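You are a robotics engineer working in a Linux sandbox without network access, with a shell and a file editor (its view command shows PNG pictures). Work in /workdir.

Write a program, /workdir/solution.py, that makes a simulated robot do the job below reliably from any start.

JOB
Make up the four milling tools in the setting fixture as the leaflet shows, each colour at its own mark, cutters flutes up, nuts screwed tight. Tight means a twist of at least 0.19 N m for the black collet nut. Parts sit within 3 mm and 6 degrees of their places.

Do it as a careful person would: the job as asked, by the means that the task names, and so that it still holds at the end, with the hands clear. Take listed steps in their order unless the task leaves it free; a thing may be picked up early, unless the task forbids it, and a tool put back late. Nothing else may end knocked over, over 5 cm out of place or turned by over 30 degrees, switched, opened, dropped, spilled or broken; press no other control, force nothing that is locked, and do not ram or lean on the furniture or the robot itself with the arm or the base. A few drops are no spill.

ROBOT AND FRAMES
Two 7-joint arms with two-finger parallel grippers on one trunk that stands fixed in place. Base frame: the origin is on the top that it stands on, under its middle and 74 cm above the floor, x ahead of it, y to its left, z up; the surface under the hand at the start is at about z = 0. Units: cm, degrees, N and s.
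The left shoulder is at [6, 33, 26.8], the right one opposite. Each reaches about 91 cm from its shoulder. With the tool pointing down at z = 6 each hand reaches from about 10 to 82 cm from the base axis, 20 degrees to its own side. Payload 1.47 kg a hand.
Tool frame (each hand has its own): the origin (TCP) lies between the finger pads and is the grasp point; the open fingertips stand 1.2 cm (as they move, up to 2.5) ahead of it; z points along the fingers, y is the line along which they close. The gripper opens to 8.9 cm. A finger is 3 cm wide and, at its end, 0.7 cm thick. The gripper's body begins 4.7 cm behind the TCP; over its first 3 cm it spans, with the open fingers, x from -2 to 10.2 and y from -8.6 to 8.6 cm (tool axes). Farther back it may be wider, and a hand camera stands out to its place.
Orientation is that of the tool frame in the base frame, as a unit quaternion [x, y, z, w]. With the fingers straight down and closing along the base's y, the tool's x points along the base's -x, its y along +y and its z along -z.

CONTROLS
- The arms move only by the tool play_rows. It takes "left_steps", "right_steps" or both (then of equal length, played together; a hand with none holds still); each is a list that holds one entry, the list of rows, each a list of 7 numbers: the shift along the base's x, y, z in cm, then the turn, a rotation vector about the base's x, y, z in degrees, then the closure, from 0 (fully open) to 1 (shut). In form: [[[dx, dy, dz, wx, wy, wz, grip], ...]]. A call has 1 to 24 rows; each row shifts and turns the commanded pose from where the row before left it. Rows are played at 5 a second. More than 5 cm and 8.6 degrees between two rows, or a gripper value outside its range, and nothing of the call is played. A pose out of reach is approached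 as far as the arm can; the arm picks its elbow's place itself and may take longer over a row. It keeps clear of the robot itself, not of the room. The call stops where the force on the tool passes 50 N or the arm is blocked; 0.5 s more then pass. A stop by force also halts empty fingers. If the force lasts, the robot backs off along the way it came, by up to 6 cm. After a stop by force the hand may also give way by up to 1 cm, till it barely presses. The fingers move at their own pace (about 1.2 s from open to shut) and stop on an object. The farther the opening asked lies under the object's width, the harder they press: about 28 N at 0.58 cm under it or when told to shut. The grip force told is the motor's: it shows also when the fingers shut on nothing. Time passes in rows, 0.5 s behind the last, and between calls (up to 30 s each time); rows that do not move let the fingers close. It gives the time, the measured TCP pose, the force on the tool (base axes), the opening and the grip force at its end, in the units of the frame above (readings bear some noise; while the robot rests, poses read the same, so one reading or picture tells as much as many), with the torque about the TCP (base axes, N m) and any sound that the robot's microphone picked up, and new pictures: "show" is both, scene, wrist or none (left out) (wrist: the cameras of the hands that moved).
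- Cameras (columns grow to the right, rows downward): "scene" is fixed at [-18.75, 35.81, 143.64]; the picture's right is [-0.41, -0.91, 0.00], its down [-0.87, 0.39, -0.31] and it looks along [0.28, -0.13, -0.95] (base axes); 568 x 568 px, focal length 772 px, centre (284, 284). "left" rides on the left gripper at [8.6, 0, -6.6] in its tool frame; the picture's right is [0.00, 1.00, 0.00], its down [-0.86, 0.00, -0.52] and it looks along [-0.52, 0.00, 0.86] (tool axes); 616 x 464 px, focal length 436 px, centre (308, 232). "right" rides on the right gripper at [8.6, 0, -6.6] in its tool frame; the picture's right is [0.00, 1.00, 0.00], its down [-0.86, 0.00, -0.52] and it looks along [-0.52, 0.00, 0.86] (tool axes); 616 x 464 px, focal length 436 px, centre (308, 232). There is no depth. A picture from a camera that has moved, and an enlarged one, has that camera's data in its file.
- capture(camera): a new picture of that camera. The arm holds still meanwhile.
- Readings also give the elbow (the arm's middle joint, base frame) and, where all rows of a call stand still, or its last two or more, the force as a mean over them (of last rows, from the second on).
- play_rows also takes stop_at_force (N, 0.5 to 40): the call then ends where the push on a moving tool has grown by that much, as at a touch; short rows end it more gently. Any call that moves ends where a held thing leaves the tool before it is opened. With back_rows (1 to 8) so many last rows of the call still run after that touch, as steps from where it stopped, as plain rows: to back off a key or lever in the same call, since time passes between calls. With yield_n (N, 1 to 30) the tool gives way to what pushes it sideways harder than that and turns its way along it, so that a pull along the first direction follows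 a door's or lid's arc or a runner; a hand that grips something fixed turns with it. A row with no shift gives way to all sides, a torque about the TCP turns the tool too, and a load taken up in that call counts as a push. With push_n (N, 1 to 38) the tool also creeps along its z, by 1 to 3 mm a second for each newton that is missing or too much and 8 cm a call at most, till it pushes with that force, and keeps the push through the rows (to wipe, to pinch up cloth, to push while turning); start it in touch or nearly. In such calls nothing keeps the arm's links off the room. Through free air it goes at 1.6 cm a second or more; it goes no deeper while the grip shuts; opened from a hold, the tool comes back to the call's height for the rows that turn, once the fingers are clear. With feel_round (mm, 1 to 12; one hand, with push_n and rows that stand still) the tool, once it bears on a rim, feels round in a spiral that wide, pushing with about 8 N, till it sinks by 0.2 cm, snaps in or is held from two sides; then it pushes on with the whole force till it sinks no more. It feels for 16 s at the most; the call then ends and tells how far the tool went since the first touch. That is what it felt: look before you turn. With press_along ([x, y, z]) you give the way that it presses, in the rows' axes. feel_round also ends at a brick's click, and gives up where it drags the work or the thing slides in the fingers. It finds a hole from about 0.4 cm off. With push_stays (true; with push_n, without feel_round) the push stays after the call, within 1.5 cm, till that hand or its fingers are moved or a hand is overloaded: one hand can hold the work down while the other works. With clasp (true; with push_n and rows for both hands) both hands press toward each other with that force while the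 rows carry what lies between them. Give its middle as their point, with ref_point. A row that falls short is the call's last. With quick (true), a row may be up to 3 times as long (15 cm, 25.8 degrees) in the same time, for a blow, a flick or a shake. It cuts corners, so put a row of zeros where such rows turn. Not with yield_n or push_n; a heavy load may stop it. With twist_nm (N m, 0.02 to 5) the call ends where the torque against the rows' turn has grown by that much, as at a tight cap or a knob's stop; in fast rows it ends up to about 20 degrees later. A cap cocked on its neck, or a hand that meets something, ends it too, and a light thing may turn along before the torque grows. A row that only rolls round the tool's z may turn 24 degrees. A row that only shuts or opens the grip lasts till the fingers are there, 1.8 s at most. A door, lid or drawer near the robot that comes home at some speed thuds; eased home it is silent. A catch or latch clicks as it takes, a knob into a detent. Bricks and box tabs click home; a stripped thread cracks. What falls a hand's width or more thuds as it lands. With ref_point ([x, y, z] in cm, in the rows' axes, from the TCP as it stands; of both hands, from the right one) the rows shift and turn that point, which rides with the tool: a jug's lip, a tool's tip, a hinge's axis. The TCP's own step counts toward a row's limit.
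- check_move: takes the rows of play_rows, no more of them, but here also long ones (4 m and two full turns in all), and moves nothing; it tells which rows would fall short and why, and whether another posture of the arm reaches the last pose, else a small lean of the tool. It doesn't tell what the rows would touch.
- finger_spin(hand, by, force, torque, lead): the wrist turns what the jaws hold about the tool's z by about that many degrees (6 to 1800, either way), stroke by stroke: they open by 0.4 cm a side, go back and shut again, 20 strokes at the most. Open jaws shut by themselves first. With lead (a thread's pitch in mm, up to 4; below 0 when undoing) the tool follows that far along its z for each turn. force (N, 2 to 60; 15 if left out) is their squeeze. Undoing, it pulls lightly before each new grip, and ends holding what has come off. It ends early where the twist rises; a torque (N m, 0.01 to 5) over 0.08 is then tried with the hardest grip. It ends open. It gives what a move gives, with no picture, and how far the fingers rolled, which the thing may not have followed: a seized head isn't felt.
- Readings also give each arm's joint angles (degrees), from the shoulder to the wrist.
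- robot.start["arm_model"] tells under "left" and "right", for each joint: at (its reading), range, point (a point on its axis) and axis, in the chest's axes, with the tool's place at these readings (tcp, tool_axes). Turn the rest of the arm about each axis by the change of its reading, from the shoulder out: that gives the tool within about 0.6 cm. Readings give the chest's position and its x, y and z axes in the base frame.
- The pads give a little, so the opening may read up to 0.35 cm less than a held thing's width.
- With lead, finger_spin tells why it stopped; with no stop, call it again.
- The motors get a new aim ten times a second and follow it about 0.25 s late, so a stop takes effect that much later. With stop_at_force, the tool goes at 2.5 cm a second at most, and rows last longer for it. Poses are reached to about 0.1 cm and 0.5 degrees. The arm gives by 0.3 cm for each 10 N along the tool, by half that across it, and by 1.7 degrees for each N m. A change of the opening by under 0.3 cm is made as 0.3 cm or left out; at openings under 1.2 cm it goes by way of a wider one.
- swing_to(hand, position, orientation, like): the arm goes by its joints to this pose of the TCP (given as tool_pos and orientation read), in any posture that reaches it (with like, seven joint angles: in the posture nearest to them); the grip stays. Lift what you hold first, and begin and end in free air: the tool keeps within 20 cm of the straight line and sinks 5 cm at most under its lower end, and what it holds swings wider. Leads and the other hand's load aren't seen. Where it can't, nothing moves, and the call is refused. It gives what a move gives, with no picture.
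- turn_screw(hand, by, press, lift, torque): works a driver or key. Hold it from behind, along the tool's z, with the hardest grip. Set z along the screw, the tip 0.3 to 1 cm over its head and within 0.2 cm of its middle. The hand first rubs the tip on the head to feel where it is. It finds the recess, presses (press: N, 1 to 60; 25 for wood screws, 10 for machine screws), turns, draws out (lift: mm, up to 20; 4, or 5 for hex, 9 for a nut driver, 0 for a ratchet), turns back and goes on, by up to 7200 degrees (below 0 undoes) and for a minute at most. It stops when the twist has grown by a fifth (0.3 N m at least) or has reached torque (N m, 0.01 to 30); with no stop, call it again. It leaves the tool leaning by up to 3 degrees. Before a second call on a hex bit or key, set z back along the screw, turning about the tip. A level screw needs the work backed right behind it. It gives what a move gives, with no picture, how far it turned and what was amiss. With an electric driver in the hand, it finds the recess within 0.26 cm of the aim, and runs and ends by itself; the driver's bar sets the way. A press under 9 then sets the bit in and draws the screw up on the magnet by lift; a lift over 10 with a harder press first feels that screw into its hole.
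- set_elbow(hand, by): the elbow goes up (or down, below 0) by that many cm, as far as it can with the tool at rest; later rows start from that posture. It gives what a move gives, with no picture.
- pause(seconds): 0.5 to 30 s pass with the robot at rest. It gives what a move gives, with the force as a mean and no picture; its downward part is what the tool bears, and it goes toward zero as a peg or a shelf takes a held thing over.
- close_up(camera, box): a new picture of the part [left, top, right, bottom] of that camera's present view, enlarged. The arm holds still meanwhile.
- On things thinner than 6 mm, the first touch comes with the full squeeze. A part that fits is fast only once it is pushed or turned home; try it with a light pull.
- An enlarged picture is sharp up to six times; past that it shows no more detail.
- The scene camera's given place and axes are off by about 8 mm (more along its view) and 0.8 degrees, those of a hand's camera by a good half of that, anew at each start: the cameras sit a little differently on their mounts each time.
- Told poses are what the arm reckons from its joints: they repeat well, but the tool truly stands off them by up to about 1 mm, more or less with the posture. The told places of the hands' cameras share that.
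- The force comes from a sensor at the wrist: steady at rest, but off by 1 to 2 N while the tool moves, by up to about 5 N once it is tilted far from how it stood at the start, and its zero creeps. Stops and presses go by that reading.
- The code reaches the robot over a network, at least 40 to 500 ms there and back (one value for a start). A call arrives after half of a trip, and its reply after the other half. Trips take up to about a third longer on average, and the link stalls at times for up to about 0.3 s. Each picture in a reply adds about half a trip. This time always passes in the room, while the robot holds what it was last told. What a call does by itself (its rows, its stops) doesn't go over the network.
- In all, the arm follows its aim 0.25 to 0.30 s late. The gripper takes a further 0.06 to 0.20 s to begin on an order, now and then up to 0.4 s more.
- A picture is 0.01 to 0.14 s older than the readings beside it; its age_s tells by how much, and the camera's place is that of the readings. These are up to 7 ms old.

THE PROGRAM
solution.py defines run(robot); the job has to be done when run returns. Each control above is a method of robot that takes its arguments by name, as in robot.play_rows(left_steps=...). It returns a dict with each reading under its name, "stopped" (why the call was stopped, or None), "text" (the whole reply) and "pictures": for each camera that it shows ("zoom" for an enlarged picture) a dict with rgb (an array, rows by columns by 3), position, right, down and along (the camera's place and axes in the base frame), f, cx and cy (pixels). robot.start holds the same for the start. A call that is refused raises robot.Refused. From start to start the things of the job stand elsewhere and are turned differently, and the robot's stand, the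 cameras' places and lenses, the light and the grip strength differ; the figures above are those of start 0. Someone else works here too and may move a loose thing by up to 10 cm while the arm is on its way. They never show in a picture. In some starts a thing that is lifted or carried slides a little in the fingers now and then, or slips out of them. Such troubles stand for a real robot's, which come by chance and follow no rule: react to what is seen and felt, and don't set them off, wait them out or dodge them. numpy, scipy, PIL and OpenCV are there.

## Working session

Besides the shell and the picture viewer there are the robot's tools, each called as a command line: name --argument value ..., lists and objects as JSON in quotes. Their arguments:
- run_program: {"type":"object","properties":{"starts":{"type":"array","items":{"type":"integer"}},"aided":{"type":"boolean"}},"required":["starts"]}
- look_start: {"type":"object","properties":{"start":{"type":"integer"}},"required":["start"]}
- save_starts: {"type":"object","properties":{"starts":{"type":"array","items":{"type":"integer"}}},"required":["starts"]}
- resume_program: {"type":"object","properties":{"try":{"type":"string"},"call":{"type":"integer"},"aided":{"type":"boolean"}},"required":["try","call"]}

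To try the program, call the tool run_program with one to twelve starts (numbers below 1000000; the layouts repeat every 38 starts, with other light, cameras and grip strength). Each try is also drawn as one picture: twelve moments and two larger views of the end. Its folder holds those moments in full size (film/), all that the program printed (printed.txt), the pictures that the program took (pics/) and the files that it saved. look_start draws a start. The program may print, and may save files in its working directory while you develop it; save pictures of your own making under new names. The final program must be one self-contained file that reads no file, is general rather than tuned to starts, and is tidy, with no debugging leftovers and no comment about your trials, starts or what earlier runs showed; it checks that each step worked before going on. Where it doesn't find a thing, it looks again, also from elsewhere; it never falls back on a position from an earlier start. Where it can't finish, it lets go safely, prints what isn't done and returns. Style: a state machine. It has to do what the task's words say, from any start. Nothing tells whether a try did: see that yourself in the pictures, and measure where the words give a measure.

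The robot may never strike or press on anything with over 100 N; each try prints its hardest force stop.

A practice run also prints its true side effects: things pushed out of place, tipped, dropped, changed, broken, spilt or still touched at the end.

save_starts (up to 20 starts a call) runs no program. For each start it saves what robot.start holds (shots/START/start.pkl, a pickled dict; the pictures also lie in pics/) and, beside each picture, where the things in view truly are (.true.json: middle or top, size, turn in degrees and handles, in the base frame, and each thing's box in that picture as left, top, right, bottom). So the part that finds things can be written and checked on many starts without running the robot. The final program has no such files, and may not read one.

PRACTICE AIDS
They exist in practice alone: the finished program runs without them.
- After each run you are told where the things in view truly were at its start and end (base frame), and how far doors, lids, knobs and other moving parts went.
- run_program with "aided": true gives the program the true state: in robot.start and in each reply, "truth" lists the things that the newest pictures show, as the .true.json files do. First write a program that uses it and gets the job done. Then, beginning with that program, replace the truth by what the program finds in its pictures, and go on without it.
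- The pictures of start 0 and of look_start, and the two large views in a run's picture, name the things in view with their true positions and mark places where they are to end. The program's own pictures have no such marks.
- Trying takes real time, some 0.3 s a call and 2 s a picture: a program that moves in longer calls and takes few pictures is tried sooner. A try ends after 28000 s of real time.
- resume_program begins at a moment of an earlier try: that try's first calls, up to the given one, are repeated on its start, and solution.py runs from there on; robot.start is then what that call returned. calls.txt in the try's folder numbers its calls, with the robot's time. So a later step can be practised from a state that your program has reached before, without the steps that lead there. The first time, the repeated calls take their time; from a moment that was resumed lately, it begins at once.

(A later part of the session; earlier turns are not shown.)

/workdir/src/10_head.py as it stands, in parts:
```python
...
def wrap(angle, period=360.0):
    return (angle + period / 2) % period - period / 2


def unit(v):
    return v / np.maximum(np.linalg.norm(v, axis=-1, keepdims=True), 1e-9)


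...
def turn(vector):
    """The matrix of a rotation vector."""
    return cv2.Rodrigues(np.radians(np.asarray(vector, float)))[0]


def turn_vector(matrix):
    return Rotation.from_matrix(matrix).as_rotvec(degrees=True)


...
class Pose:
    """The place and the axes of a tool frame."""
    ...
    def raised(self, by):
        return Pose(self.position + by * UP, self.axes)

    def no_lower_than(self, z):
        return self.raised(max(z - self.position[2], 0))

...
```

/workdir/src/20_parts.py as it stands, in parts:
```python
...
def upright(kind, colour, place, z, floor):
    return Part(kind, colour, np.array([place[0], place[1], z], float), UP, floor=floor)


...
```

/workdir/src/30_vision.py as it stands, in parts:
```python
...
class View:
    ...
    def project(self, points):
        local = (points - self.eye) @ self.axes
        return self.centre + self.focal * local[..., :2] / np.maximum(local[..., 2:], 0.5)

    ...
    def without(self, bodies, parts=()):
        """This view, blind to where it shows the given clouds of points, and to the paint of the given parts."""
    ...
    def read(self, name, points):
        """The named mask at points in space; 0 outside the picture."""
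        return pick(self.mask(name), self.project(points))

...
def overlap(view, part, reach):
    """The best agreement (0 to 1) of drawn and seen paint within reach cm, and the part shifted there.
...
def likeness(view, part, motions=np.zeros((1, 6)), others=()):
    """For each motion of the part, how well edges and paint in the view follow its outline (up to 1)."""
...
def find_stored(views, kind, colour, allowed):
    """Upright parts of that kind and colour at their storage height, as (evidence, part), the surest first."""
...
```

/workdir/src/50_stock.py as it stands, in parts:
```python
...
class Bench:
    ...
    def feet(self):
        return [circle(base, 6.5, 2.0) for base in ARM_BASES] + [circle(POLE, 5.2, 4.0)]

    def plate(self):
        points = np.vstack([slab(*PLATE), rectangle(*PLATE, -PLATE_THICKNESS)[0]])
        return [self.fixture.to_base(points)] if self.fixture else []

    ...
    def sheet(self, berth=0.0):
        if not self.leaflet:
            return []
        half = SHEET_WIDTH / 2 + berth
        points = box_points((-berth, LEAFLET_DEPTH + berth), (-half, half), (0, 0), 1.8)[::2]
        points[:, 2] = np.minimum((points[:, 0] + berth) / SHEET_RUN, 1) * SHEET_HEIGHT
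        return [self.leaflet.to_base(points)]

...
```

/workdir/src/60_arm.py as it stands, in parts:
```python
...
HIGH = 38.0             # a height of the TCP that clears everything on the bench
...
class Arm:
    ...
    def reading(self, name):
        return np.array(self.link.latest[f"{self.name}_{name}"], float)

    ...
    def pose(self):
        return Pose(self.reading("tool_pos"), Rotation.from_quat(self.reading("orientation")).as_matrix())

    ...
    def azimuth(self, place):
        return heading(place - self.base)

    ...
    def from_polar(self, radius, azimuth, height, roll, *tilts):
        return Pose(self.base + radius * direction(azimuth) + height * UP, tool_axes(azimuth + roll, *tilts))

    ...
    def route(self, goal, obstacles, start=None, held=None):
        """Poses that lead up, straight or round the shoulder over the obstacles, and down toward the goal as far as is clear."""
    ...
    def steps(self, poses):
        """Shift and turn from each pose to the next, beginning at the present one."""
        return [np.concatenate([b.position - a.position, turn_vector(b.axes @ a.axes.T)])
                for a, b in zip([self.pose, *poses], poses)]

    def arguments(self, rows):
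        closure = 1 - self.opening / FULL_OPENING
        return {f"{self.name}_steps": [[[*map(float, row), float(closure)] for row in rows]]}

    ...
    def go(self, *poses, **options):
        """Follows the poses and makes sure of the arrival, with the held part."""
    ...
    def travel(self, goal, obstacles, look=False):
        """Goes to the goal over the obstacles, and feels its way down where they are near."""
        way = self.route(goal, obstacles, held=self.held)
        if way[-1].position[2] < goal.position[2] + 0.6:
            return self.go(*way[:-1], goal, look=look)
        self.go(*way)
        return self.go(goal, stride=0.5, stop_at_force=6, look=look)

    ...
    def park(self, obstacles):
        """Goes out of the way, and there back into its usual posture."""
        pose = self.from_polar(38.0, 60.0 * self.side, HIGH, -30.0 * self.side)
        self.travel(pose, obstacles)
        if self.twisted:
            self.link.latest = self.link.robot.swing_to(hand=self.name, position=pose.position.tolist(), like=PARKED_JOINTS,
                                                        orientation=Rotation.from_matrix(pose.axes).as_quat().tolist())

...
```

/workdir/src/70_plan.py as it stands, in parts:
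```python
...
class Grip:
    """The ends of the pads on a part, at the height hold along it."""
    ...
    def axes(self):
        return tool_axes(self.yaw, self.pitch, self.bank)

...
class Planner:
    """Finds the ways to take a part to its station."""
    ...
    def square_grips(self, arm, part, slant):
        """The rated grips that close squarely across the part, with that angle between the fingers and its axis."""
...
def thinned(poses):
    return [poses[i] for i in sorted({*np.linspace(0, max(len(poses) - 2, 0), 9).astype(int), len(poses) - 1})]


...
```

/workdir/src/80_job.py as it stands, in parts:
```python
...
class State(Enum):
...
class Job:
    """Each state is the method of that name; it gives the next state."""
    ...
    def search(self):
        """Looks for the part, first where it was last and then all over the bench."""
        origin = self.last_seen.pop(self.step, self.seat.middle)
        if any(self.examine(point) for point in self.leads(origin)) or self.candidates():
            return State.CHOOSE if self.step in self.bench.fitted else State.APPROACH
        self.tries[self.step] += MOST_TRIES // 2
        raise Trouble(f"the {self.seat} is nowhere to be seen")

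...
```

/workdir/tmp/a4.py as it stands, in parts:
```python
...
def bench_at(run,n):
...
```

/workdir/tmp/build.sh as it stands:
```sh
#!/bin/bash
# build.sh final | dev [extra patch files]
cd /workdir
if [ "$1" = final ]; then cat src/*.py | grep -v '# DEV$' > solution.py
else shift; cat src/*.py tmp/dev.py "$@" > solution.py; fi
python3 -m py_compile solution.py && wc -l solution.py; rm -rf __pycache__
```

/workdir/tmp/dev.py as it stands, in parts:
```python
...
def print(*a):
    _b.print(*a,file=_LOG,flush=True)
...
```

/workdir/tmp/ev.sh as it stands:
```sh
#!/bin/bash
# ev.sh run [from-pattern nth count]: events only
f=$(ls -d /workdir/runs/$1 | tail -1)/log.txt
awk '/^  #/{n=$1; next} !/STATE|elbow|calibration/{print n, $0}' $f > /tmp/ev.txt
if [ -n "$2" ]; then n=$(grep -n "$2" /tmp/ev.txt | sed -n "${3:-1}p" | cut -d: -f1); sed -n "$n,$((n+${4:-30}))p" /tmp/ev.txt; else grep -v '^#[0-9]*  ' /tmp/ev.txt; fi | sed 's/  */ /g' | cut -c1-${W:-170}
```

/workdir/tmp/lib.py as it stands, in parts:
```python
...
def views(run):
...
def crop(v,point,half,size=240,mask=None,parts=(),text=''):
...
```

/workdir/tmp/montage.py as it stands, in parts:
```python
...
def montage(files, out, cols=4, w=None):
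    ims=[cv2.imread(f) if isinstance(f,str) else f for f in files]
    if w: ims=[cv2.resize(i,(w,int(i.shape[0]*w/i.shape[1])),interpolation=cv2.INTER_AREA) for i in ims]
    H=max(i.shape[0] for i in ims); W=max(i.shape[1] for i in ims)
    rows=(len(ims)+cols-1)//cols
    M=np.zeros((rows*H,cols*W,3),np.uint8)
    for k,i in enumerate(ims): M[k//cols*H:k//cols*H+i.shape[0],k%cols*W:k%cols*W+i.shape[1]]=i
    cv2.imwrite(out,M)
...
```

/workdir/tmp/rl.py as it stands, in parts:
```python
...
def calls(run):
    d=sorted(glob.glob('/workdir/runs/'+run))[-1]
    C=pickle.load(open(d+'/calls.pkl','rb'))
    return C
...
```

run_program --starts '[163,165,168,172,183,214,215,218,222,225]' --aided true

```text
start 163: the program ran to its end; ended at 1252 s after 726 calls; force stops 0; side effects: none; picture: runs/031_start163/film.png
truly, at the start (base frame, cm): red tool holder middle [45.3, 31.6, 6.8], turned -97.0 degrees; red collet middle [32.2, -38.4, 2.3], turned -80.0 degrees; red milling cutter middle [43.8, -39.1, 4.8], turned -84.0 degrees; yellow tool holder middle [37.7, 36.4, 6.8], turned -162.0 degrees; yellow collet middle [34.1, -49.1, 2.3], turned -80.0 degrees; yellow milling cutter middle [42.7, -28.4, 4.8], turned -84.0 degrees; green tool holder middle [40.6, 24.0, 6.8], turned -52.0 degrees; green collet middle [31.2, -33.1, 2.3], turned -80.0 degrees; green milling cutter middle [43.2, -33.8, 4.8], turned -84.0 degrees; blue tool holder middle [32.9, 28.7, 6.8], turned -112.0 degrees; blue collet middle [33.1, -43.7, 2.3], turned -80.0 degrees; blue milling cutter middle [42.1, -23.0, 4.8], turned -84.0 degrees; black collet nut middle [15.9, -18.1, 1.3], turned 118.0 degrees; black collet nut middle [15.8, -31.7, 1.3], turned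 94.0 degrees; black collet nut middle [17.5, -38.6, 1.3], turned 73.0 degrees; holder stand middle [39.1, 30.2, 3.9], turned -122.0 degrees
truly, at the end (base frame, cm): green tool holder middle [29.0, -9.5, 6.8], turned -91.0 degrees; green milling cutter middle [29.0, -9.4, 14.6], turned -40.0 degrees; blue tool holder middle [29.0, -18.5, 6.8], turned 90.0 degrees; blue collet middle [29.0, -18.5, 12.3], turned -20.0 degrees; blue milling cutter middle [29.1, -18.5, 14.6], turned -70.0 degrees; black collet nut middle [15.8, -31.7, 1.3], turned 94.0 degrees; black collet nut middle [29.0, -9.5, 13.0], turned 166.0 degrees
approach: the right hand did not get there
approach: the right hand did not get there
approach: the right hand did not get there
approach: no hand can take the black nut to its place
Not done: blue nut not fitted, blue nut not tight
REAL 1555 CPU 123

start 165: the program ran to its end; ended at 997 s after 546 calls; force stops 0; side effects: none; picture: runs/031_start165/film.png
truly, at the start (base frame, cm): red tool holder middle [25.3, 21.4, 6.8], turned -47.0 degrees; red collet middle [31.4, -51.3, 2.3], turned -82.0 degrees; red milling cutter middle [43.2, -62.8, 4.8], turned -94.0 degrees; yellow tool holder middle [16.7, 18.6, 6.8], turned -112.0 degrees; yellow collet middle [32.9, -62.0, 2.3], turned -82.0 degrees; yellow milling cutter middle [44.0, -52.0, 4.8], turned -94.0 degrees; green tool holder middle [28.1, 12.8, 6.8], turned -2.0 degrees; green collet middle [30.7, -45.9, 2.3], turned -82.0 degrees; green milling cutter middle [43.6, -57.4, 4.8], turned -94.0 degrees; blue tool holder middle [19.5, 10.1, 6.8], turned -62.0 degrees; blue collet middle [32.2, -56.6, 2.3], turned -82.0 degrees; blue milling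 cutter middle [44.4, -46.6, 4.8], turned -94.0 degrees; black collet nut middle [20.1, -29.2, 1.3], turned 111.0 degrees; black collet nut middle [17.2, -46.2, 1.3], turned 59.0 degrees; black collet nut middle [14.7, -53.8, 1.3], turned 96.0 degrees; black collet nut middle [15.6, -60.9, 1.3], turned 66.0 degrees
truly, at the end (base frame, cm): red tool holder middle [29.0, -1.5, 6.8], turned -91.0 degrees; red collet middle [29.0, -1.5, 12.3], turned 5.0 degrees; yellow tool holder middle [29.0, -10.5, 6.8], turned -91.0 degrees; yellow collet middle [29.0, -10.6, 12.3], turned 5.0 degrees; yellow milling cutter middle [29.0, -10.6, 14.6], turned -20.0 degrees; green tool holder middle [29.0, -19.5, 6.8], turned -91.0 degrees; green milling cutter middle [29.0, -19.6, 14.6], turned -36.0 degrees; blue tool holder middle [29.0, -28.5, 6.8], turned -90.0 degrees; blue collet middle [29.0, -28.5, 12.3], turned -21.0 degrees; blue milling cutter middle [29.0, -28.5, 14.6], turned -65.0 degrees; black collet nut middle [20.1, -29.2, 1.3], turned 111.0 degrees; black collet nut middle [29.0, -1.5, 13.0], turned 170.0 degrees; black collet nut middle [29.0, -10.5, 13.0], turned -157.0 degrees; black collet nut middle [29.0, -19.5, 13.0], turned 173.0 degrees; collet block middle [31.8, -53.9, 0.9], turned -82.0 degrees; cutter block middle [43.8, -54.7, 1.4], turned -94.0 degrees
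approach: no hand can take the black nut to its place
approach: no hand can take the black nut to its place
Not done: blue nut not fitted, blue nut not tight
REAL 1732 CPU 266

start 168: the program ran to its end; ended at 1414 s after 712 calls; force stops 0; side effects: none; picture: runs/031_start168/film.png
truly, at the start (base frame, cm): red tool holder middle [26.8, 23.5, 6.8], turned -49.0 degrees; red collet middle [33.9, -46.8, 2.3], turned -88.0 degrees; red milling cutter middle [46.6, -57.3, 4.8], turned -77.0 degrees; yellow tool holder middle [18.1, 21.1, 6.8], turned -114.0 degrees; yellow collet middle [34.3, -57.6, 2.3], turned -88.0 degrees; yellow milling cutter middle [44.2, -46.8, 4.8], turned -77.0 degrees; green tool holder middle [29.2, 14.8, 6.8], turned -4.0 degrees; green collet middle [33.7, -41.4, 2.3], turned -88.0 degrees; green milling cutter middle [45.4, -52.1, 4.8], turned -77.0 degrees; blue tool holder middle [20.6, 12.4, 6.8], turned -64.0 degrees; blue collet middle [34.1, -52.2, 2.3], turned -88.0 degrees; blue milling cutter middle [43.0, -41.6, 4.8], turned -77.0 degrees; black collet nut middle [16.9, -27.2, 1.3], turned 58.0 degrees; black collet nut middle [25.7, -42.7, 1.3], turned 98.0 degrees; black collet nut middle [22.0, -59.8, 1.3], turned 85.0 degrees; holder stand middle [23.7, 17.9, 3.9], turned -74.0 degrees
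truly, at the end (base frame, cm): red tool holder middle [29.0, -1.5, 6.8], turned -91.0 degrees; red collet middle [29.0, -1.5, 12.3], turned -13.0 degrees; red milling cutter middle [29.0, -1.5, 14.6], turned 11.0 degrees; yellow tool holder middle [29.0, -10.5, 6.8], turned -91.0 degrees; yellow collet middle [29.0, -10.5, 12.3], turned 0.0 degrees; yellow milling cutter middle [29.0, -10.5, 14.6], turned -18.0 degrees; green tool holder middle [29.0, -19.5, 6.8], turned -91.0 degrees; green milling cutter middle [29.0, -19.5, 14.6], turned -19.0 degrees; blue tool holder middle [29.0, -28.4, 6.8], turned -90.0 degrees; blue collet middle [29.0, -28.5, 12.3], turned -42.0 degrees; blue milling cutter middle [29.0, -28.5, 14.6], turned -47.0 degrees; black collet nut middle [24.6, -22.3, 1.3], turned 52.0 degrees; black collet nut middle [29.0, -10.5, 13.0], turned -160.0 degrees; black collet nut middle [29.0, -1.5, 13.0], turned 175.0 degrees; black collet nut middle [29.0, -19.5, 13.0], turned 174.0 degrees; collet block middle [34.0, -49.5, 0.9], turned -88.0 degrees
release: the yellow holder is not seen in its place
approach: the black nut is no longer where it was
approach: no hand can take the black nut to its place
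approach: no hand can take the black nut to its place
Not done: blue nut not fitted, blue nut not tight
REAL 2169 CPU 523

start 172: the program ran to its end; ended at 1131 s after 552 calls; force stops 0; side effects: none; picture: runs/031_start172/film.png
truly, at the start (base frame, cm): red tool holder middle [40.8, 27.4, 6.8], turned -55.0 degrees; red collet middle [33.9, -46.7, 2.3], turned -91.0 degrees; yellow tool holder middle [31.9, 25.8, 6.8], turned -120.0 degrees; yellow collet middle [33.8, -57.5, 2.3], turned -91.0 degrees; yellow milling cutter middle [50.3, -48.1, 4.8], turned -61.0 degrees; green tool holder middle [42.3, 18.5, 6.8], turned -10.0 degrees; green collet middle [34.0, -41.3, 2.3], turned -91.0 degrees; blue tool holder middle [33.4, 17.0, 6.8], turned -70.0 degrees; blue collet middle [33.8, -52.1, 2.3], turned -91.0 degrees; blue milling cutter middle [47.7, -43.4, 4.8], turned -61.0 degrees; black collet nut middle [18.3, -31.9, 1.3], turned 94.0 degrees; black collet nut middle [22.2, -49.5, 1.3], turned 119.0 degrees; black collet nut middle [11.8, -57.4, 1.3], turned 99.0 degrees; holder stand middle [37.1, 22.2, 3.9], turned -80.0 degrees; leaflet middle [54.5, -13.8, 13.3], turned -98.0 degrees
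truly, at the end (base frame, cm): red tool holder middle [29.0, -1.5, 6.8], turned -91.0 degrees; red collet middle [29.0, -1.5, 12.3], turned -17.0 degrees; yellow tool holder middle [29.0, -10.5, 6.8], turned -91.0 degrees; yellow collet middle [29.0, -10.4, 12.3], turned -2.0 degrees; yellow milling cutter middle [29.0, -10.4, 14.6], turned -3.0 degrees; green tool holder middle [29.0, -19.5, 6.8], turned -91.0 degrees; green milling cutter middle [29.0, -19.5, 14.6], turned -3.0 degrees; blue tool holder middle [29.0, -28.5, 6.8], turned -90.0 degrees; blue collet middle [29.0, -28.5, 12.3], turned -48.0 degrees; blue milling cutter middle [29.0, -28.6, 14.6], turned -31.0 degrees; black collet nut middle [18.3, -31.9, 1.3], turned 94.0 degrees; black collet nut middle [29.0, -10.5, 13.0], turned -173.0 degrees; black collet nut middle [29.0, -1.5, 13.0], turned -131.0 degrees; black collet nut middle [29.0, -19.5, 13.0], turned -152.0 degrees; collet block middle [33.9, -49.4, 0.9], turned -91.0 degrees
approach: no hand can take the black nut to its place
approach: no hand can take the black nut to its place
Not done: blue nut not fitted, blue nut not tight
REAL 1634 CPU 211

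start 183: the program ran to its end; ended at 1121 s after 519 calls; force stops 0; side effects: none; picture: runs/031_start183/film.png
truly, at the start (base frame, cm): red tool holder middle [40.9, 28.4, 6.8], turned -42.0 degrees; red collet middle [30.6, -51.0, 2.3], turned -88.0 degrees; red milling cutter middle [40.1, -46.4, 4.8], turned -109.0 degrees; yellow tool holder middle [32.6, 24.9, 6.8], turned -107.0 degrees; yellow collet middle [31.0, -61.8, 2.3], turned -88.0 degrees; yellow milling cutter middle [43.6, -36.1, 4.8], turned -109.0 degrees; green tool holder middle [44.4, 20.1, 6.8], turned 3.0 degrees; green collet middle [30.4, -45.6, 2.3], turned -88.0 degrees; green milling cutter middle [41.8, -41.3, 4.8], turned -109.0 degrees; blue tool holder middle [36.1, 16.6, 6.8], turned -57.0 degrees; blue collet middle [30.8, -56.4, 2.3], turned -88.0 degrees; blue milling cutter middle [45.3, -31.0, 4.8], turned -109.0 degrees; black collet nut middle [17.9, -35.2, 1.3], turned 97.0 degrees; black collet nut middle [10.8, -46.7, 1.3], turned 77.0 degrees; black collet nut middle [11.5, -54.6, 1.3], turned 82.0 degrees; black collet nut middle [20.1, -54.9, 1.3], turned 120.0 degrees
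truly, at the end (base frame, cm): red tool holder middle [29.0, -1.5, 6.8], turned -91.0 degrees; red milling cutter middle [29.1, -1.5, 14.6], turned -40.0 degrees; yellow tool holder middle [29.0, -10.5, 6.8], turned -91.0 degrees; yellow milling cutter middle [29.0, -10.6, 14.6], turned -64.0 degrees; green tool holder middle [29.0, -19.5, 6.8], turned -91.0 degrees; green milling cutter middle [29.0, -19.5, 14.6], turned -66.0 degrees; blue tool holder middle [29.0, -28.5, 6.8], turned -91.0 degrees; blue collet middle [29.1, -28.5, 12.3], turned -31.0 degrees; blue milling cutter middle [29.1, -28.5, 14.6], turned -95.0 degrees; black collet nut middle [29.0, -28.5, 13.0], turned 110.0 degrees; black collet nut middle [29.0, -1.5, 13.0], turned -161.0 degrees; black collet nut middle [29.0, -19.5, 13.0], turned -175.0 degrees; black collet nut middle [29.0, -10.5, 13.0], turned 138.0 degrees; collet block middle [30.7, -53.7, 0.9], turned -88.0 degrees
approach: the left hand did not get there
recover: the left hand did not get there
carry: the left hand did not get there
carry: the black nut has left the fingers
All four tools are made up.
REAL 1275 CPU 86

start 214: the program ran to its end; ended at 1049 s after 404 calls; force stops 0; side effects: none; picture: runs/031_start214/film.png
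truly, at the start (base frame, cm): red tool holder middle [49.4, 51.6, 6.8], turned -78.0 degrees; red collet middle [31.8, -20.7, 2.3], turned -99.0 degrees; red milling cutter middle [51.8, -27.1, 4.8], turned -66.0 degrees; yellow tool holder middle [40.6, 53.6, 6.8], turned -143.0 degrees; yellow collet middle [30.2, -31.3, 2.3], turned -99.0 degrees; yellow milling cutter middle [47.3, -17.2, 4.8], turned -66.0 degrees; green tool holder middle [47.4, 42.8, 6.8], turned -33.0 degrees; green collet middle [32.6, -15.3, 2.3], turned -99.0 degrees; green milling cutter middle [49.6, -22.2, 4.8], turned -66.0 degrees; blue tool holder middle [38.6, 44.8, 6.8], turned -93.0 degrees; blue collet middle [31.0, -26.0, 2.3], turned -99.0 degrees; blue milling cutter middle [45.1, -12.3, 4.8], turned -66.0 degrees; black collet nut middle [10.2, -17.7, 1.3], turned 72.0 degrees; black collet nut middle [22.4, -19.5, 1.3], turned 88.0 degrees; leaflet middle [56.9, 14.5, 13.3], turned -91.0 degrees; holder stand middle [44.0, 48.2, 3.9], turned -103.0 degrees
truly, at the end (base frame, cm): red tool holder middle [29.0, 28.5, 6.8], turned -91.0 degrees; red collet middle [29.0, 28.5, 12.3], turned -38.0 degrees; red milling cutter middle [29.0, 28.5, 14.6], turned -7.0 degrees; yellow tool holder middle [29.0, 19.5, 6.8], turned 89.0 degrees; yellow collet middle [29.0, 19.5, 12.3], turned -56.0 degrees; yellow milling cutter middle [29.0, 19.5, 14.6], turned -22.0 degrees; green tool holder middle [29.0, 10.5, 6.8], turned -91.0 degrees; green collet middle [29.0, 10.5, 12.3], turned -66.0 degrees; green milling cutter middle [29.0, 10.5, 14.6], turned -23.0 degrees; blue tool holder middle [29.0, 1.5, 6.8], turned 89.0 degrees; blue collet middle [29.0, 1.5, 12.3], turned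 -86.0 degrees; blue milling cutter middle [28.9, 1.5, 14.6], turned -37.0 degrees; black collet nut middle [29.0, 28.5, 13.0], turned 161.0 degrees; black collet nut middle [29.0, 10.5, 13.0], turned 116.0 degrees; black collet nut middle [29.0, 19.5, 13.0], turned 132.0 degrees; black collet nut middle [29.0, 1.5, 13.0], turned 142.0 degrees
All four tools are made up.
REAL 1135 CPU 41

start 215: the program ran to its end; ended at 1091 s after 455 calls; force stops 0; side effects: none; picture: runs/031_start215/film.png
truly, at the start (base frame, cm): red tool holder middle [38.7, 56.9, 6.8], turned -83.0 degrees; red collet middle [26.2, -17.5, 2.3], turned -88.0 degrees; red milling cutter middle [40.2, -18.4, 4.8], turned -70.0 degrees; yellow tool holder middle [30.1, 59.7, 6.8], turned -148.0 degrees; yellow collet middle [26.6, -28.3, 2.3], turned -88.0 degrees; yellow milling cutter middle [36.5, -8.3, 4.8], turned -70.0 degrees; green tool holder middle [35.9, 48.3, 6.8], turned -38.0 degrees; green collet middle [26.1, -12.1, 2.3], turned -88.0 degrees; green milling cutter middle [38.4, -13.4, 4.8], turned -70.0 degrees; blue tool holder middle [27.3, 51.1, 6.8], turned -98.0 degrees; blue collet middle [26.4, -22.9, 2.3], turned -88.0 degrees; blue milling cutter middle [34.6, -3.2, 4.8], turned -70.0 degrees; black collet nut middle [10.7, -5.3, 1.3], turned 106.0 degrees; black collet nut middle [8.8, -14.2, 1.3], turned 94.0 degrees; black collet nut middle [17.5, -19.1, 1.3], turned 117.0 degrees; black collet nut middle [10.0, -21.9, 1.3], turned 102.0 degrees
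truly, at the end (base frame, cm): red tool holder middle [24.0, 33.5, 6.8], turned -91.0 degrees; red collet middle [24.0, 33.5, 12.3], turned -15.0 degrees; red milling cutter middle [24.0, 33.5, 14.6], turned -11.0 degrees; yellow tool holder middle [24.0, 24.6, 6.8], turned 89.0 degrees; yellow collet middle [24.0, 24.6, 12.3], turned -43.0 degrees; yellow milling cutter middle [24.0, 24.5, 14.6], turned -42.0 degrees; green tool holder middle [24.0, 15.5, 6.8], turned -91.0 degrees; green collet middle [24.0, 15.5, 12.3], turned -60.0 degrees; green milling cutter middle [24.0, 15.4, 14.6], turned -56.0 degrees; blue tool holder middle [24.0, 6.5, 6.8], turned 89.0 degrees; blue collet middle [24.0, 6.5, 12.3], turned -75.0 degrees; blue milling cutter middle [24.0, 6.5, 14.6], turned -71.0 degrees; black collet nut middle [24.0, 33.5, 13.0], turned -161.0 degrees; black collet nut middle [24.0, 24.6, 13.0], turned 25.0 degrees; black collet nut middle [24.0, 15.5, 13.0], turned -162.0 degrees; black collet nut middle [24.0, 6.5, 13.0], turned 28.0 degrees
release: the red cutter is not seen in its place
All four tools are made up.
REAL 1157 CPU 41

start 218: the program ran to its end; ended at 1288 s after 479 calls; force stops 0; side effects: none; picture: runs/031_start218/film.png
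truly, at the start (base frame, cm): red tool holder middle [46.8, 34.8, 6.8], turned -58.0 degrees; red collet middle [33.5, -38.7, 2.3], turned -88.0 degrees; red milling cutter middle [52.1, -48.2, 4.8], turned -74.0 degrees; yellow tool holder middle [37.8, 33.7, 6.8], turned -123.0 degrees; yellow collet middle [33.9, -49.5, 2.3], turned -88.0 degrees; yellow milling cutter middle [49.1, -37.8, 4.8], turned -74.0 degrees; green tool holder middle [47.9, 25.9, 6.8], turned -13.0 degrees; green collet middle [33.2, -33.3, 2.3], turned -88.0 degrees; green milling cutter middle [50.6, -43.0, 4.8], turned -74.0 degrees; blue tool holder middle [39.0, 24.7, 6.8], turned -73.0 degrees; blue collet middle [33.7, -44.1, 2.3], turned -88.0 degrees; blue milling cutter middle [47.6, -32.6, 4.8], turned -74.0 degrees; black collet nut middle [22.5, -30.9, 1.3], turned 119.0 degrees; black collet nut middle [12.8, -25.7, 1.3], turned 125.0 degrees; black collet nut middle [25.8, -39.5, 1.3], turned 79.0 degrees; holder stand middle [42.9, 29.8, 3.9], turned -83.0 degrees
truly, at the end (base frame, cm): red tool holder middle [29.0, 8.5, 6.8], turned -91.0 degrees; red collet middle [29.0, 8.5, 12.3], turned -15.0 degrees; red milling cutter middle [29.0, 8.5, 14.6], turned 0.0 degrees; yellow tool holder middle [29.0, -0.5, 6.8], turned 89.0 degrees; yellow collet middle [28.9, -0.5, 12.3], turned -1.0 degrees; yellow milling cutter middle [28.9, -0.5, 14.6], turned -18.0 degrees; green tool holder middle [29.0, -9.5, 6.8], turned -91.0 degrees; green collet middle [29.0, -9.5, 12.3], turned -44.0 degrees; green milling cutter middle [29.0, -9.6, 14.6], turned -15.0 degrees; blue tool holder middle [29.0, -18.5, 6.8], turned -91.0 degrees; blue milling cutter middle [29.0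, -18.5, 14.6], turned -46.0 degrees; black collet nut middle [29.0, -0.5, 13.0], turned -79.0 degrees; black collet nut middle [29.0, 8.5, 13.0], turned 10.0 degrees; black collet nut middle [29.0, -9.5, 13.0], turned 143.0 degrees; black collet nut middle [29.0, -18.5, 13.0], turned -146.0 degrees
All four tools are made up.
REAL 1294 CPU 63

start 222: the program ran to its end; ended at 1127 s after 354 calls; force stops 0; side effects: none; picture: runs/031_start222/film.png
truly, at the start (base frame, cm): red tool holder middle [40.8, 56.9, 6.8], turned -61.0 degrees; red collet middle [30.3, -19.2, 2.3], turned -87.0 degrees; red milling cutter middle [44.4, -19.7, 4.8], turned -69.0 degrees; yellow tool holder middle [31.8, 56.3, 6.8], turned -126.0 degrees; yellow collet middle [30.9, -29.9, 2.3], turned -87.0 degrees; yellow milling cutter middle [40.6, -9.6, 4.8], turned -69.0 degrees; green tool holder middle [41.4, 47.9, 6.8], turned -16.0 degrees; green collet middle [30.0, -13.8, 2.3], turned -87.0 degrees; green milling cutter middle [42.5, -14.7, 4.8], turned -69.0 degrees; blue tool holder middle [32.4, 47.3, 6.8], turned -76.0 degrees; blue collet middle [30.6, -24.6, 2.3], turned -87.0 degrees; blue milling cutter middle [38.7, -4.6, 4.8], turned -69.0 degrees; black collet nut middle [12.9, -5.7, 1.3], turned 122.0 degrees; black collet nut middle [14.9, -15.7, 1.3], turned 95.0 degrees; black collet nut middle [12.6, -24.7, 1.3], turned 95.0 degrees; black collet nut middle [28.5, -37.4, 1.3], turned 68.0 degrees
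truly, at the end (base frame, cm): red tool holder middle [29.0, 28.5, 6.8], turned -91.0 degrees; red collet middle [29.0, 28.5, 12.3], turned -31.0 degrees; red milling cutter middle [29.0, 28.5, 14.6], turned -26.0 degrees; yellow tool holder middle [29.0, 19.5, 6.8], turned 89.0 degrees; yellow collet middle [29.0, 19.4, 12.3], turned -30.0 degrees; yellow milling cutter middle [29.0, 19.4, 14.6], turned -40.0 degrees; green tool holder middle [29.0, 10.5, 6.8], turned -91.0 degrees; green milling cutter middle [29.0, 10.5, 14.6], turned -41.0 degrees; blue tool holder middle [29.0, 1.5, 6.8], turned 90.0 degrees; blue collet middle [29.0, 1.5, 12.3], turned -74.0 degrees; blue milling cutter middle [29.0, 1.4, 14.6], turned -54.0 degrees; black collet nut middle [12.9, -5.7, 1.3], turned 122.0 degrees; black collet nut middle [29.0, 28.5, 13.0], turned 168.0 degrees; black collet nut middle [29.0, 19.5, 13.0], turned 158.0 degrees; black collet nut middle [29.0, 10.5, 13.0], turned 147.0 degrees; holder stand middle [36.6, 52.1, 3.9], turned -86.0 degrees
approach: no hand can take the black nut to its place
approach: no hand can take the black nut to its place
Not done: blue nut not fitted, blue nut not tight
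REAL 1418 CPU 274

start 225: the program ran to its end; ended at 1119 s after 435 calls; force stops 0; side effects: none; picture: runs/031_start225/film.png
truly, at the start (base frame, cm): red tool holder middle [39.5, 56.9, 6.8], turned -77.0 degrees; red collet middle [28.2, -10.4, 2.3], turned -92.0 degrees; red milling cutter middle [41.6, -24.7, 4.8], turned -90.0 degrees; yellow tool holder middle [30.7, 58.7, 6.8], turned -142.0 degrees; yellow collet middle [27.9, -21.1, 2.3], turned -92.0 degrees; yellow milling cutter middle [41.6, -13.9, 4.8], turned -90.0 degrees; green tool holder middle [37.7, 48.1, 6.8], turned -32.0 degrees; green collet middle [28.4, -5.0, 2.3], turned -92.0 degrees; green milling cutter middle [41.6, -19.3, 4.8], turned -90.0 degrees; blue tool holder middle [28.9, 49.9, 6.8], turned -92.0 degrees; blue collet middle [28.0, -15.7, 2.3], turned -92.0 degrees; blue milling cutter middle [41.6, -8.5, 4.8], turned -90.0 degrees; black collet nut middle [21.1, -10.0, 1.3], turned 89.0 degrees; black collet nut middle [19.8, -26.1, 1.3], turned 111.0 degrees; holder stand middle [34.2, 53.4, 3.9], turned -102.0 degrees; leaflet middle [52.1, 17.9, 13.3], turned -86.0 degrees
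truly, at the end (base frame, cm): yellow tool holder middle [24.0, 24.5, 6.8], turned 89.0 degrees; green tool holder middle [24.0, 15.5, 6.8], turned -91.0 degrees; green collet middle [24.0, 15.5, 12.3], turned -77.0 degrees; green milling cutter middle [24.0, 15.5, 14.6], turned -77.0 degrees; blue tool holder middle [24.0, 6.5, 6.8], turned 89.0 degrees; blue collet middle [24.0, 6.5, 12.3], turned -62.0 degrees; blue milling cutter middle [24.0, 6.5, 14.6], turned -60.0 degrees; black collet nut middle [24.0, 15.5, 13.0], turned 57.0 degrees; black collet nut middle [24.0, 6.5, 13.0], turned -44.0 degrees; holder stand middle [34.2, 53.4, 3.9], turned -102.0 degrees
All four tools are made up.
REAL 1161 CPU 44
```

```bash
cd /workdir/tmp; python3 sm.py '031*' 260; cat > rj.py <<'E'
import sys,re,collections
for run in sys.argv[1:]:
    L=open('/workdir/runs/%s/log.txt'%run).read().split('\n'); c=collections.OrderedDict()
    for a,b in zip(L,L[1:]):
        if b.startswith(' rejected'):
            m=re.search(r'\(row (\d+): (.*?);',a); w=b.split()
            k=(w[1][0],w[-1][0],m.group(2)[-22:] if m else a[:40]); c.setdefault(k,[]).append((m and m.group(1),re.sub(r'[. ]+',' ',b[b.index('['):b.rindex(']')+1])))
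    print(run)
    for k,v in c.items(): print('  ',*k,len(v),sorted({x[0] for x in v}),*list(dict.fromkeys(x[1] for x in v))[:3])
E
python3 rj.py 031_start163 031_start165 031_start168 031_start172 031_start222 031_start183
```

```text
== 031_start163
#539 bnut #615 !approach: no hand can take to its place R6 h1.3 w4.2 p-30>-30 #624 !approach: did not get there R6 h1.3 w4.2 p-30>-30 #635 !approach: did not get there R9 h1.3 w4.2 p-30>lay #646 !approach: did not get there #722 !approach: no hand can take to its place
#726; swings; 8; Not done: blue nut not fitted, blue nut not tight
== 031_start165
#457 bnut #499 !approach: no hand can take to its place #542 !approach: no hand can take to its place
#546; swings; 4; Not done: blue nut not fitted, blue nut not tight
== 031_start168
#43 rhol i pr0.7
#63 yhol i pr2.1 #112 !release: is not seen in its place (29,-10,8 t0) R0 h9.5 w3.6 p-0>0 pr0.0
#148 bhol i pr1.4
#168 rcol i pr0.2
#272 rnut #287 !approach: is no longer where it was R1 h1.3 w4.2 p-10>-10 pr0.0
#623 bnut #665 !approach: no hand can take to its place #708 !approach: no hand can take to its place
#712; swings; 6; Not done: blue nut not fitted, blue nut not tight
== 031_start172
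#463 bnut #505 !approach: no hand can take to its place #548 !approach: no hand can take to its place
#552; swings; 7; Not done: blue nut not fitted, blue nut not tight
== 031_start183
#199 rnut #202 !approach: did not get there L10 h1.3 w4.2 p-10b-7>lay #222 !approach: did not get there #225 !recover: did not get there L10 h1.3 w4.2 p-10b-7>lay #254 !approach: did not get there #257 !recover: did not get there L10 h1.3 w4.2 p-10b-7>lay #295 !carry: d
#519; swings; 5
== 031_start214
#404; swings; 2
== 031_start215
#149 rcut pr0.0 #164 !release: is not seen in its place (24,34,15 t0)
#455; swings; 8
== 031_start218
#70 ghol i pr0.0
#169 ycut i pr-0.0
#307 ynut i pr0.0
#479; swings; 8
== 031_start222
#42 rhol i pr0.6
#345 bnut #345 !approach: no hand can take to its place #348 !approach: no hand can take to its place
#354; swings; 3; Not done: blue nut not fitted, blue nut not tight
== 031_start225
#201 rnut i pr0.1
#435; swings; 2
031_start163
   l F uld meet the other arm 25 ['10', '9'] [-165 -0 0 ] [-120 -0 0 ] [30 -0 0 ] [45 -0 0 ] [150 0 0 ] [-135 -0 0 ]
   l F  meet the robot's body 5 ['10', '11', '9'] [-30 -0 0 ] [-45 0 0 ] [ 15 -30 0 ] [-15 -30 0 ] [ 0 -30 0 ] [-15 -30 0 ]
   r F  meet the robot's body 11 ['10', '11', '9'] [ 15 -30 0 ] [ 60 -30 0 ] [ 0 -30 0 ] [ 60 -30 0 ] [ 15 -40 0 ] [ 0 -40 0 ]
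   l T uld meet the other arm 59 ['10', '9'] [ 15 -30 0 ] [-90 -30 0 ] [ 15 -30 0 ] [150 -30 0 ] [-165 50 0 ] [-90 50 0 ]
   r T  meet the robot's body 55 ['10', '11', '12', '9'] [ 15 -30 0 ] [-60 -30 0 ] [ 15 -30 0 ] [-120 -30 0 ] [ 15 -30 0 ] [ 0 -30 0 ]
   r T uld meet the other arm 2 ['20', '21'] [ 5 -30 0 ] [ 90 -30 0 ] [ 15 -30 0 ] [ 30 -30 0 ]
   l T  meet the robot's body 14 ['10', '11', '13'] [ 15 -30 0 ] [-90 -30 0 ] [ 15 -30 0 ] [150 -30 0 ] [-165 50 0 ] [-120 50 0 ]
031_start165
   r F uld meet the other arm 1 ['10'] [68 0 0 ] [90 0 0 ]
   l T uld meet the other arm 200 ['9'] [165 5 7 ] [0 5 0 ] [165 5 7 ] [60 5 0 ] [165 5 7 ] [-60 5 0 ]
031_start168
   r F uld meet the other arm 6 ['10', '9'] [66 0 0 ] [90 0 0 ] [-39 -0 0 ] [-15 0 0 ] [-174 0 0 ] [30 -0 0 ]
   r F  meet the robot's body 1 ['10'] [21 0 0 ] [45 0 0 ]
   l F uld meet the other arm 1 ['9'] [165 20 0 ] [-120 20 0 ]
   l T uld meet the other arm 191 ['12', '9'] [165 20 0 ] [30 20 0 ] [165 20 0 ] [-30 20 0 ] [165 20 0 ] [90 20 0 ]
   l T  meet the robot's body 18 ['9'] [-11 45 -7 ] [30 45 0 ] [-11 45 -7 ] [-60 45 0 ] [-11 45 -7 ] [90 45 0 ]
031_start172
   l F uld meet the other arm 5 ['9'] [-30 -10 0 ] [-45 -10 0 ] [-30 -10 0 ] [ 30 -10 0 ]
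   l T uld meet the other arm 195 ['9'] [-30 -10 0 ] [-90 -10 0 ] [-30 -10 0 ] [ 60 -10 0 ] [-30 -10 0 ] [-150 -10 0 ]
031_start222
   l F uld meet the other arm 1 ['9'] [ 45 -20 0 ] [ 45 -20 0 ]
031_start183
   r F  meet the robot's body 4 ['11', '5', '6'] [-75 -40 0 ] [ 15 -40 0 ]
   l T uld meet the other arm 15 ['10', '13', '14', '9'] [-140 15 -7 ] [-90 15 0 ] [-15 -10 -7 ] [-60 -10 0 ] [-140 15 -7 ] [-150 15 0 ]
   l T  meet the robot's body 5 ['13', '14'] [-15 -10 -7 ] [-120 -10 0 ] [-15 -10 -7 ] [120 -10 0 ]
   r T  meet the robot's body 11 ['11'] [-70 -35 0 ] [-30 -35 0 ] [-70 -35 0 ] [-90 -35 0 ] [-70 -35 0 ] [ 60 -35 0 ]
   l T the arm is stretched 3 ['9'] [-140 10 -7 ] [ 0 10 0 ] [-140 10 -7 ] [150 10 0 ] [-140 10 -7 ] [-90 10 0 ]
```

```bash
cd /workdir/tmp; ./ev.sh 031_start222 'plan black' 1 40 | grep -E 'plan|reject|approach'; cat > i7.py <<'E'
from a4 import *
b,arms,k,c=bench_at('031_start222',344)
print([(str(p),p.foot,p.floor) for p in b.loose]); p=b.loose[0]
pl=Planner(arms,b,p,c)
for a in arms:
    for sl in (0,-20,20):
        print(a.name,sl,[(round(x,1),g.yaw) for x,g in pl.square_grips(a,p,sl)][:3],[(round(x,1),g.yaw) for x,g in pl.square_grips(a,pl.seats[a],sl)][:3])
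print(calls('031_start222')[0][2]['arm_model']['right'])
E
python3 i7.py
```

```text
#213 plan black nut [ 14.94 -15.68 -0. ] 0 0.0 left cost 0.1 hold 1.3 w 4.2 [-30. -0. 0.] [45. -0. 0.] None
#257 rejected left 3.3 [ 45. -20. 0.] [ 45. -20. 0.] False
#259 plan black nut [ 12.43 -24.71 -0. ] 0 0.0 right cost 4.7 hold 1.3 w 4.2 [ 60. -30. 0.] [120. -30. 0.] None
#303 plan black nut [ 28.47 -37.46 -0. ] 0 0.0 right cost 1.1 hold 1.3 w 4.2 [ 60. -10. 0.] [135. -10. 0.] None
#345 approach: no hand can take the black nut to its place
#348 approach: no hand can take the black nut to its place
[('black nut', array([26.46, 32.36,  0.  ]), np.float64(0.0))]
left 0 [] [(np.float64(0.0), np.float64(315.0)), (np.float64(0.0), np.float64(300.0)), (np.float64(0.0), np.float64(285.0))]
left -20 [] [(np.float64(1.1), np.float64(45.0)), (np.float64(1.1), np.float64(315.0)), (np.float64(1.1), np.float64(225.0))]
left 20 [] [(np.float64(1.0), np.float64(300.0)), (np.float64(1.0), np.float64(285.0)), (np.float64(1.0), np.float64(270.0))]
right 0 [] [(np.float64(0.0), np.float64(45.0)), (np.float64(0.0), np.float64(60.0)), (np.float64(0.0), np.float64(75.0))]
right -20 [] [(np.float64(1.1), np.float64(45.0)), (np.float64(1.1), np.float64(135.0)), (np.float64(1.2), np.float64(315.0))]
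right 20 [] [(np.float64(1.0), np.float64(60.0)), (np.float64(1.0), np.float64(75.0)), (np.float64(1.0), np.float64(90.0))]
{'at': [33.65, 11.87, 9.13, 91.48, -1.94, 76.81, -136.97], 'range': [[-175.0, 175.0], [-116.0, 118.0], [-175.0, 175.0], [-3.0, 181.0], [-175.0, 175.0], [-95.0, 178.0], [-175.0, 175.0]], 'point': [[6.0, -33.0, 0.0], [6.0, -33.0, 0.0], [11.02, -29.66, 28.68], [14.78, -26.16, 27.61], [40.63, -2.39, 27.33], [40.63, -2.39, 27.33], [46.18, 2.8, 17.63]], 'axis': [[0.0, 0.0, 1.0], [-0.5541, 0.8324, 0.0], [0.1713, 0.114, 0.9786], [-0.6763, 0.7359, 0.0326], [0.7117, 0.6643, -0.2283], [-0.6824, 0.731, -0.0003], [0.0001, -0.0003, -1.0]], 'slides': [False, False, False, False, False, False, False], 'tcp': [46.19, 2.79, 2.65], 'tool_axes': [[-1.0, 0.0, -0.0001], [0.0, 1.0, -0.0003], [0.0001, -0.0003, -1.0]]}
```

```bash
cd /workdir/tmp; cat > i8.py <<'E'
from a4 import *
run='031_start222'
b,arms,k,c=bench_at(run,45)
V=[x['view'] for x in views(run) if x['state']=='survey']
b.loose=[p for p in b.loose if p.kind!='nut']
bodies = b.feet() + b.plate() + b.sheet() + [part.cloud for part in b.loose]
B=[v.without(bodies) for v in V]
F=find_stored(B,'nut','black',b.open_ground)
print([(round(s,2),p.foot[:2]) for s,p in F[:7]])
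ims=[]
for pt in ([26.46,32.36,0],[12.9,-5.7,0]):
    p=upright('nut','black',pt,0,0); row=[]
    for v in B:
        a=overlap(v,p,.5)[0]; px=v.project(p.middle)
        if (px>0).all() and (px<v.size).all(): row.append(crop(v,p.middle,8,200,'black',text=str(a and round(a,2))+' %.2f'%likeness(v,p)[0]))
    ims+=(row+[row[0]*0]*6)[:6]
montage(ims,'m.jpg',6)
E
python3 i8.py
```

```text
[(3.9, array([ 14.94, -15.68])), (2.68, array([ 12.43, -24.71])), (2.29, array([ 28.47, -37.46])), (1.38, array([26.46, 32.36])), (1.3, array([13.09, -5.66])), (1.18, array([30.18, 33.83])), (0.59, array([ 73.22, -35.96]))]
```

View /workdir/tmp/m.jpg

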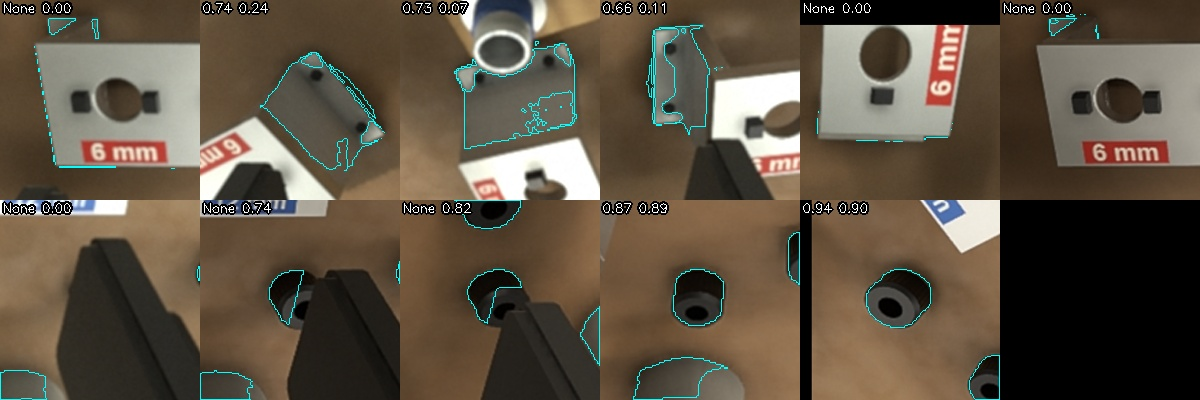

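```bash
cd /workdir; cat > tmp/p_post.py <<'E'
def fk(m,q):
    R,t=np.eye(3),np.zeros(3)
    for a,p,d in zip(np.array(m['axis']),np.array(m['point']),q-np.array(m['at'])):
        r=turn(unit(a)*d); t=t+R@(p-r@p); R=R@r
    return Pose(R@m['tcp']+t+[0,0,26.8],R@np.array(m['tool_axes']).T)
def ik(m,pose,q0,j5):
    def res(q):
        p=fk(m,q); return np.r_[p.position-pose.position,turn_vector(p.axes@pose.axes.T)/3,(q[4]-j5)/30,(q-q0)/3000]
    lo,hi=np.array(m['range']).T
    return least_squares(res,np.clip(q0,lo+1,hi-1),bounds=(lo,hi)).x
def survey(s):
    import re
    l,r=s.arms; rb=l.link.robot; none=np.zeros((0,3)); m=rb.start['arm_model']['right']
    for s.arm in sorted(s.arms, key=lambda arm: -arm.side * arm.pose.position[1]):
        s.arm.go(s.arm.pose.no_lower_than(HIGH)); s.park()
    def chk(arm,poses):
        arm.opening=5.4
        t=rb.check_move(**arm.arguments(arm.steps(poses)))['text']; k=re.search(r'\(row (\d+): (.*?); short by ([\d.]+)',t)
        return 'ok' if not k else '%d%s%s'%(int(k.group(1))-len(poses),k.group(2)[-4:].strip(),'+' if 'another post' in t else '')
    G=lambda x,y,*a:Grip(upright('nut','black',(x,y),0,0),1.3,*a).pose
    down=lambda p:[p.raised(z) for z in (21,18,15,12,9,6,3,0)]
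    T=[(20.1,-29.2,165,5,7),(20.1,-29.2,170,0,0),(18.3,-31.9,-30,-10),(17.9,-35.2,-15,-10,-7),(15.8,-31.7,15,-30),(15.8,-31.7,0,-20),(24.6,-22.3,165,20),(12.6,-24.7,45,-20),(17,-28.8,15,-20)]
    for rad,az,z in [(38,-60,38),(55,-60,38),(38,-90,38),(55,-90,38),(55,-120,38),(38,-120,38),(55,-150,38)]:
        r.opening=8.9
        try: r.travel(r.from_polar(rad,az,z,30.),none)
        except Trouble as e: _b.print(e)
        _b.print(rad,az,np.round(r.reading('joint angles')),*[chk(l,thinned(l.route(G(*t).raised(27),none))+down(G(*t))) for t in T])
    r.park(none)
    for j5 in (135,-135):
      for t in [(20.1,-29.2,0,-5),(18.3,-31.9,-30,-10),(15.8,-31.7,0,-20)]:
        p=G(*t); az=r.azimuth(p.position)
        q=ik(m,p,np.array([az,-20,0,170,j5,0,wrap(t[2]-az+j5)*-1.]),j5); q0=q
        for z in range(3,28,3): q=ik(m,p.raised(z),q,j5)
        hp=p.raised(27)
        try: r.link.latest=rb.swing_to(hand='right',position=hp.position.tolist(),orientation=Rotation.from_matrix(hp.axes).as_quat().tolist(),like=q.tolist())
        except rb.Refused as e: _b.print('refused',t,j5,np.round(q0),np.round(q),str(e)[:100]); continue
        _b.print(t,j5,np.round(q0),np.round(q),np.round(r.reading('joint angles')),chk(r,down(p)),r.stopped)
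    return State.DONE
Job.survey=survey
Job.report=lambda s:0
E
tmp/build.sh dev tmp/p_post.py
```

```text
2164 solution.py
```

run_program --starts '[165]' --aided true

```text
start 165: the program ran to its end; ended at 50 s after 85 calls; force stops 0; side effects: none; picture: runs/032_start165/film.png
truly, at the start (base frame, cm): red tool holder middle [25.3, 21.4, 6.8], turned -47.0 degrees; red collet middle [31.4, -51.3, 2.3], turned -82.0 degrees; red milling cutter middle [43.2, -62.8, 4.8], turned -94.0 degrees; yellow tool holder middle [16.7, 18.6, 6.8], turned -112.0 degrees; yellow collet middle [32.9, -62.0, 2.3], turned -82.0 degrees; yellow milling cutter middle [44.0, -52.0, 4.8], turned -94.0 degrees; green tool holder middle [28.1, 12.8, 6.8], turned -2.0 degrees; green collet middle [30.7, -45.9, 2.3], turned -82.0 degrees; green milling cutter middle [43.6, -57.4, 4.8], turned -94.0 degrees; blue tool holder middle [19.5, 10.1, 6.8], turned -62.0 degrees; blue collet middle [32.2, -56.6, 2.3], turned -82.0 degrees; blue milling cutter middle [44.4, -46.6, 4.8], turned -94.0 degrees; black collet nut middle [20.1, -29.2, 1.3], turned 111.0 degrees; black collet nut middle [17.2, -46.2, 1.3], turned 59.0 degrees; black collet nut middle [14.7, -53.8, 1.3], turned 96.0 degrees; black collet nut middle [15.6, -60.9, 1.3], turned 66.0 degrees
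truly, at the end (base frame, cm): red tool holder middle [25.3, 21.4, 6.8], turned -47.0 degrees; yellow tool holder middle [16.7, 18.6, 6.8], turned -112.0 degrees; yellow collet middle [32.9, -62.0, 2.3], turned -82.0 degrees; green tool holder middle [28.1, 12.8, 6.8], turned -2.0 degrees; blue tool holder middle [19.5, 10.1, 6.8], turned -62.0 degrees; blue collet middle [32.2, -56.6, 2.3], turned -82.0 degrees; black collet nut middle [20.1, -29.2, 1.3], turned 111.0 degrees; black collet nut middle [17.2, -46.2, 1.3], turned 59.0 degrees; black collet nut middle [14.7, -53.8, 1.3], turned 96.0 degrees; black collet nut middle [15.6, -60.9, 1.3], turned 66.0 degrees; collet block middle [31.8, -53.9, 0.9], turned -82.0 degrees
38 -60 [-50. -18.  -8. 110.  -2.  88. -28.] -8arm+ -9arm -8ched -8ched -8arm+ -8arm+ ok -8body+ -8arm+
55 -60 [-51.  18. -12.  70.   4.  94. -32.] -8arm+ -8arm -9arm -9arm -9arm+ -9arm+ ok -8body+ -8arm+
38 -90 [-64. -20. -20. 111.  -7.  88. -23.] -9arm+ -9arm -9arm -8arm -8arm+ -9arm ok -8body+ -8arm+
55 -90 [-69.  19. -28.  70.   8.  93. -35.] -8arm+ -8arm -9arm -9arm -9arm+ -9arm ok -8body+ -8arm+
55 -120 [-90.  21. -41.  70.  14.  94. -38.] -8arm+ -8arm -9arm -9arm -9arm+ -9arm ok -8body+ -8arm+
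38 -120 [-80. -22. -31. 110. -11.  89. -19.] -9arm+ -9arm -9arm -9arm -9arm+ -9arm ok -8body+ -8arm+
55 -150 [-111.   26.  -57.   69.   21.   96.  -42.] -8arm+ -8arm -8ched -8arm -8arm+ -8arm+ ok ok -8arm+
(20.1, -29.2, 0, -5) 135 [ 106.  -28.  -76.  165.  135.  -36. -107.] [105. -59. -36. 139. 155. -95. -97.] [103. -58. -35. 139. 156. -94. -99.] ok None
(18.3, -31.9, -30, -10) 135 [ 91. -35. -77. 167. 135. -39. -92.] [ 92. -63. -34. 140. 160. -95. -78.] [ 90. -61. -34. 140. 160. -94. -81.] ok None
(15.8, -31.7, 0, -20) 135 [ 110.  -41.  -91.  163.  135.  -48. -114.] [  84.  -50.  -39.  139.  168.  -95. -120.] [  81.  -49.  -38.  139.  169.  -95. -123.] ok None
refused (20.1, -29.2, 0, -5) -135 [ -80.  -26.   76.  165. -135.  -36.  133.] [ -74.  -57.   35.  139. -155.  -95.  128.] it found no way there; nothing moved
refused (18.3, -31.9, -30, -10) -135 [ -99.  -26.   78.  167. -135.  -39.  145.] [ -78.  -51.   33.  140. -160.  -95.  152.] it found no way there; nothing moved
refused (15.8, -31.7, 0, -20) -135 [-103.  -38.   92.  163. -135.  -49.  123.] [ -65.  -44.   36.  139. -168.  -95.  139.] it found no way there; nothing moved
REAL 90 CPU 5
```

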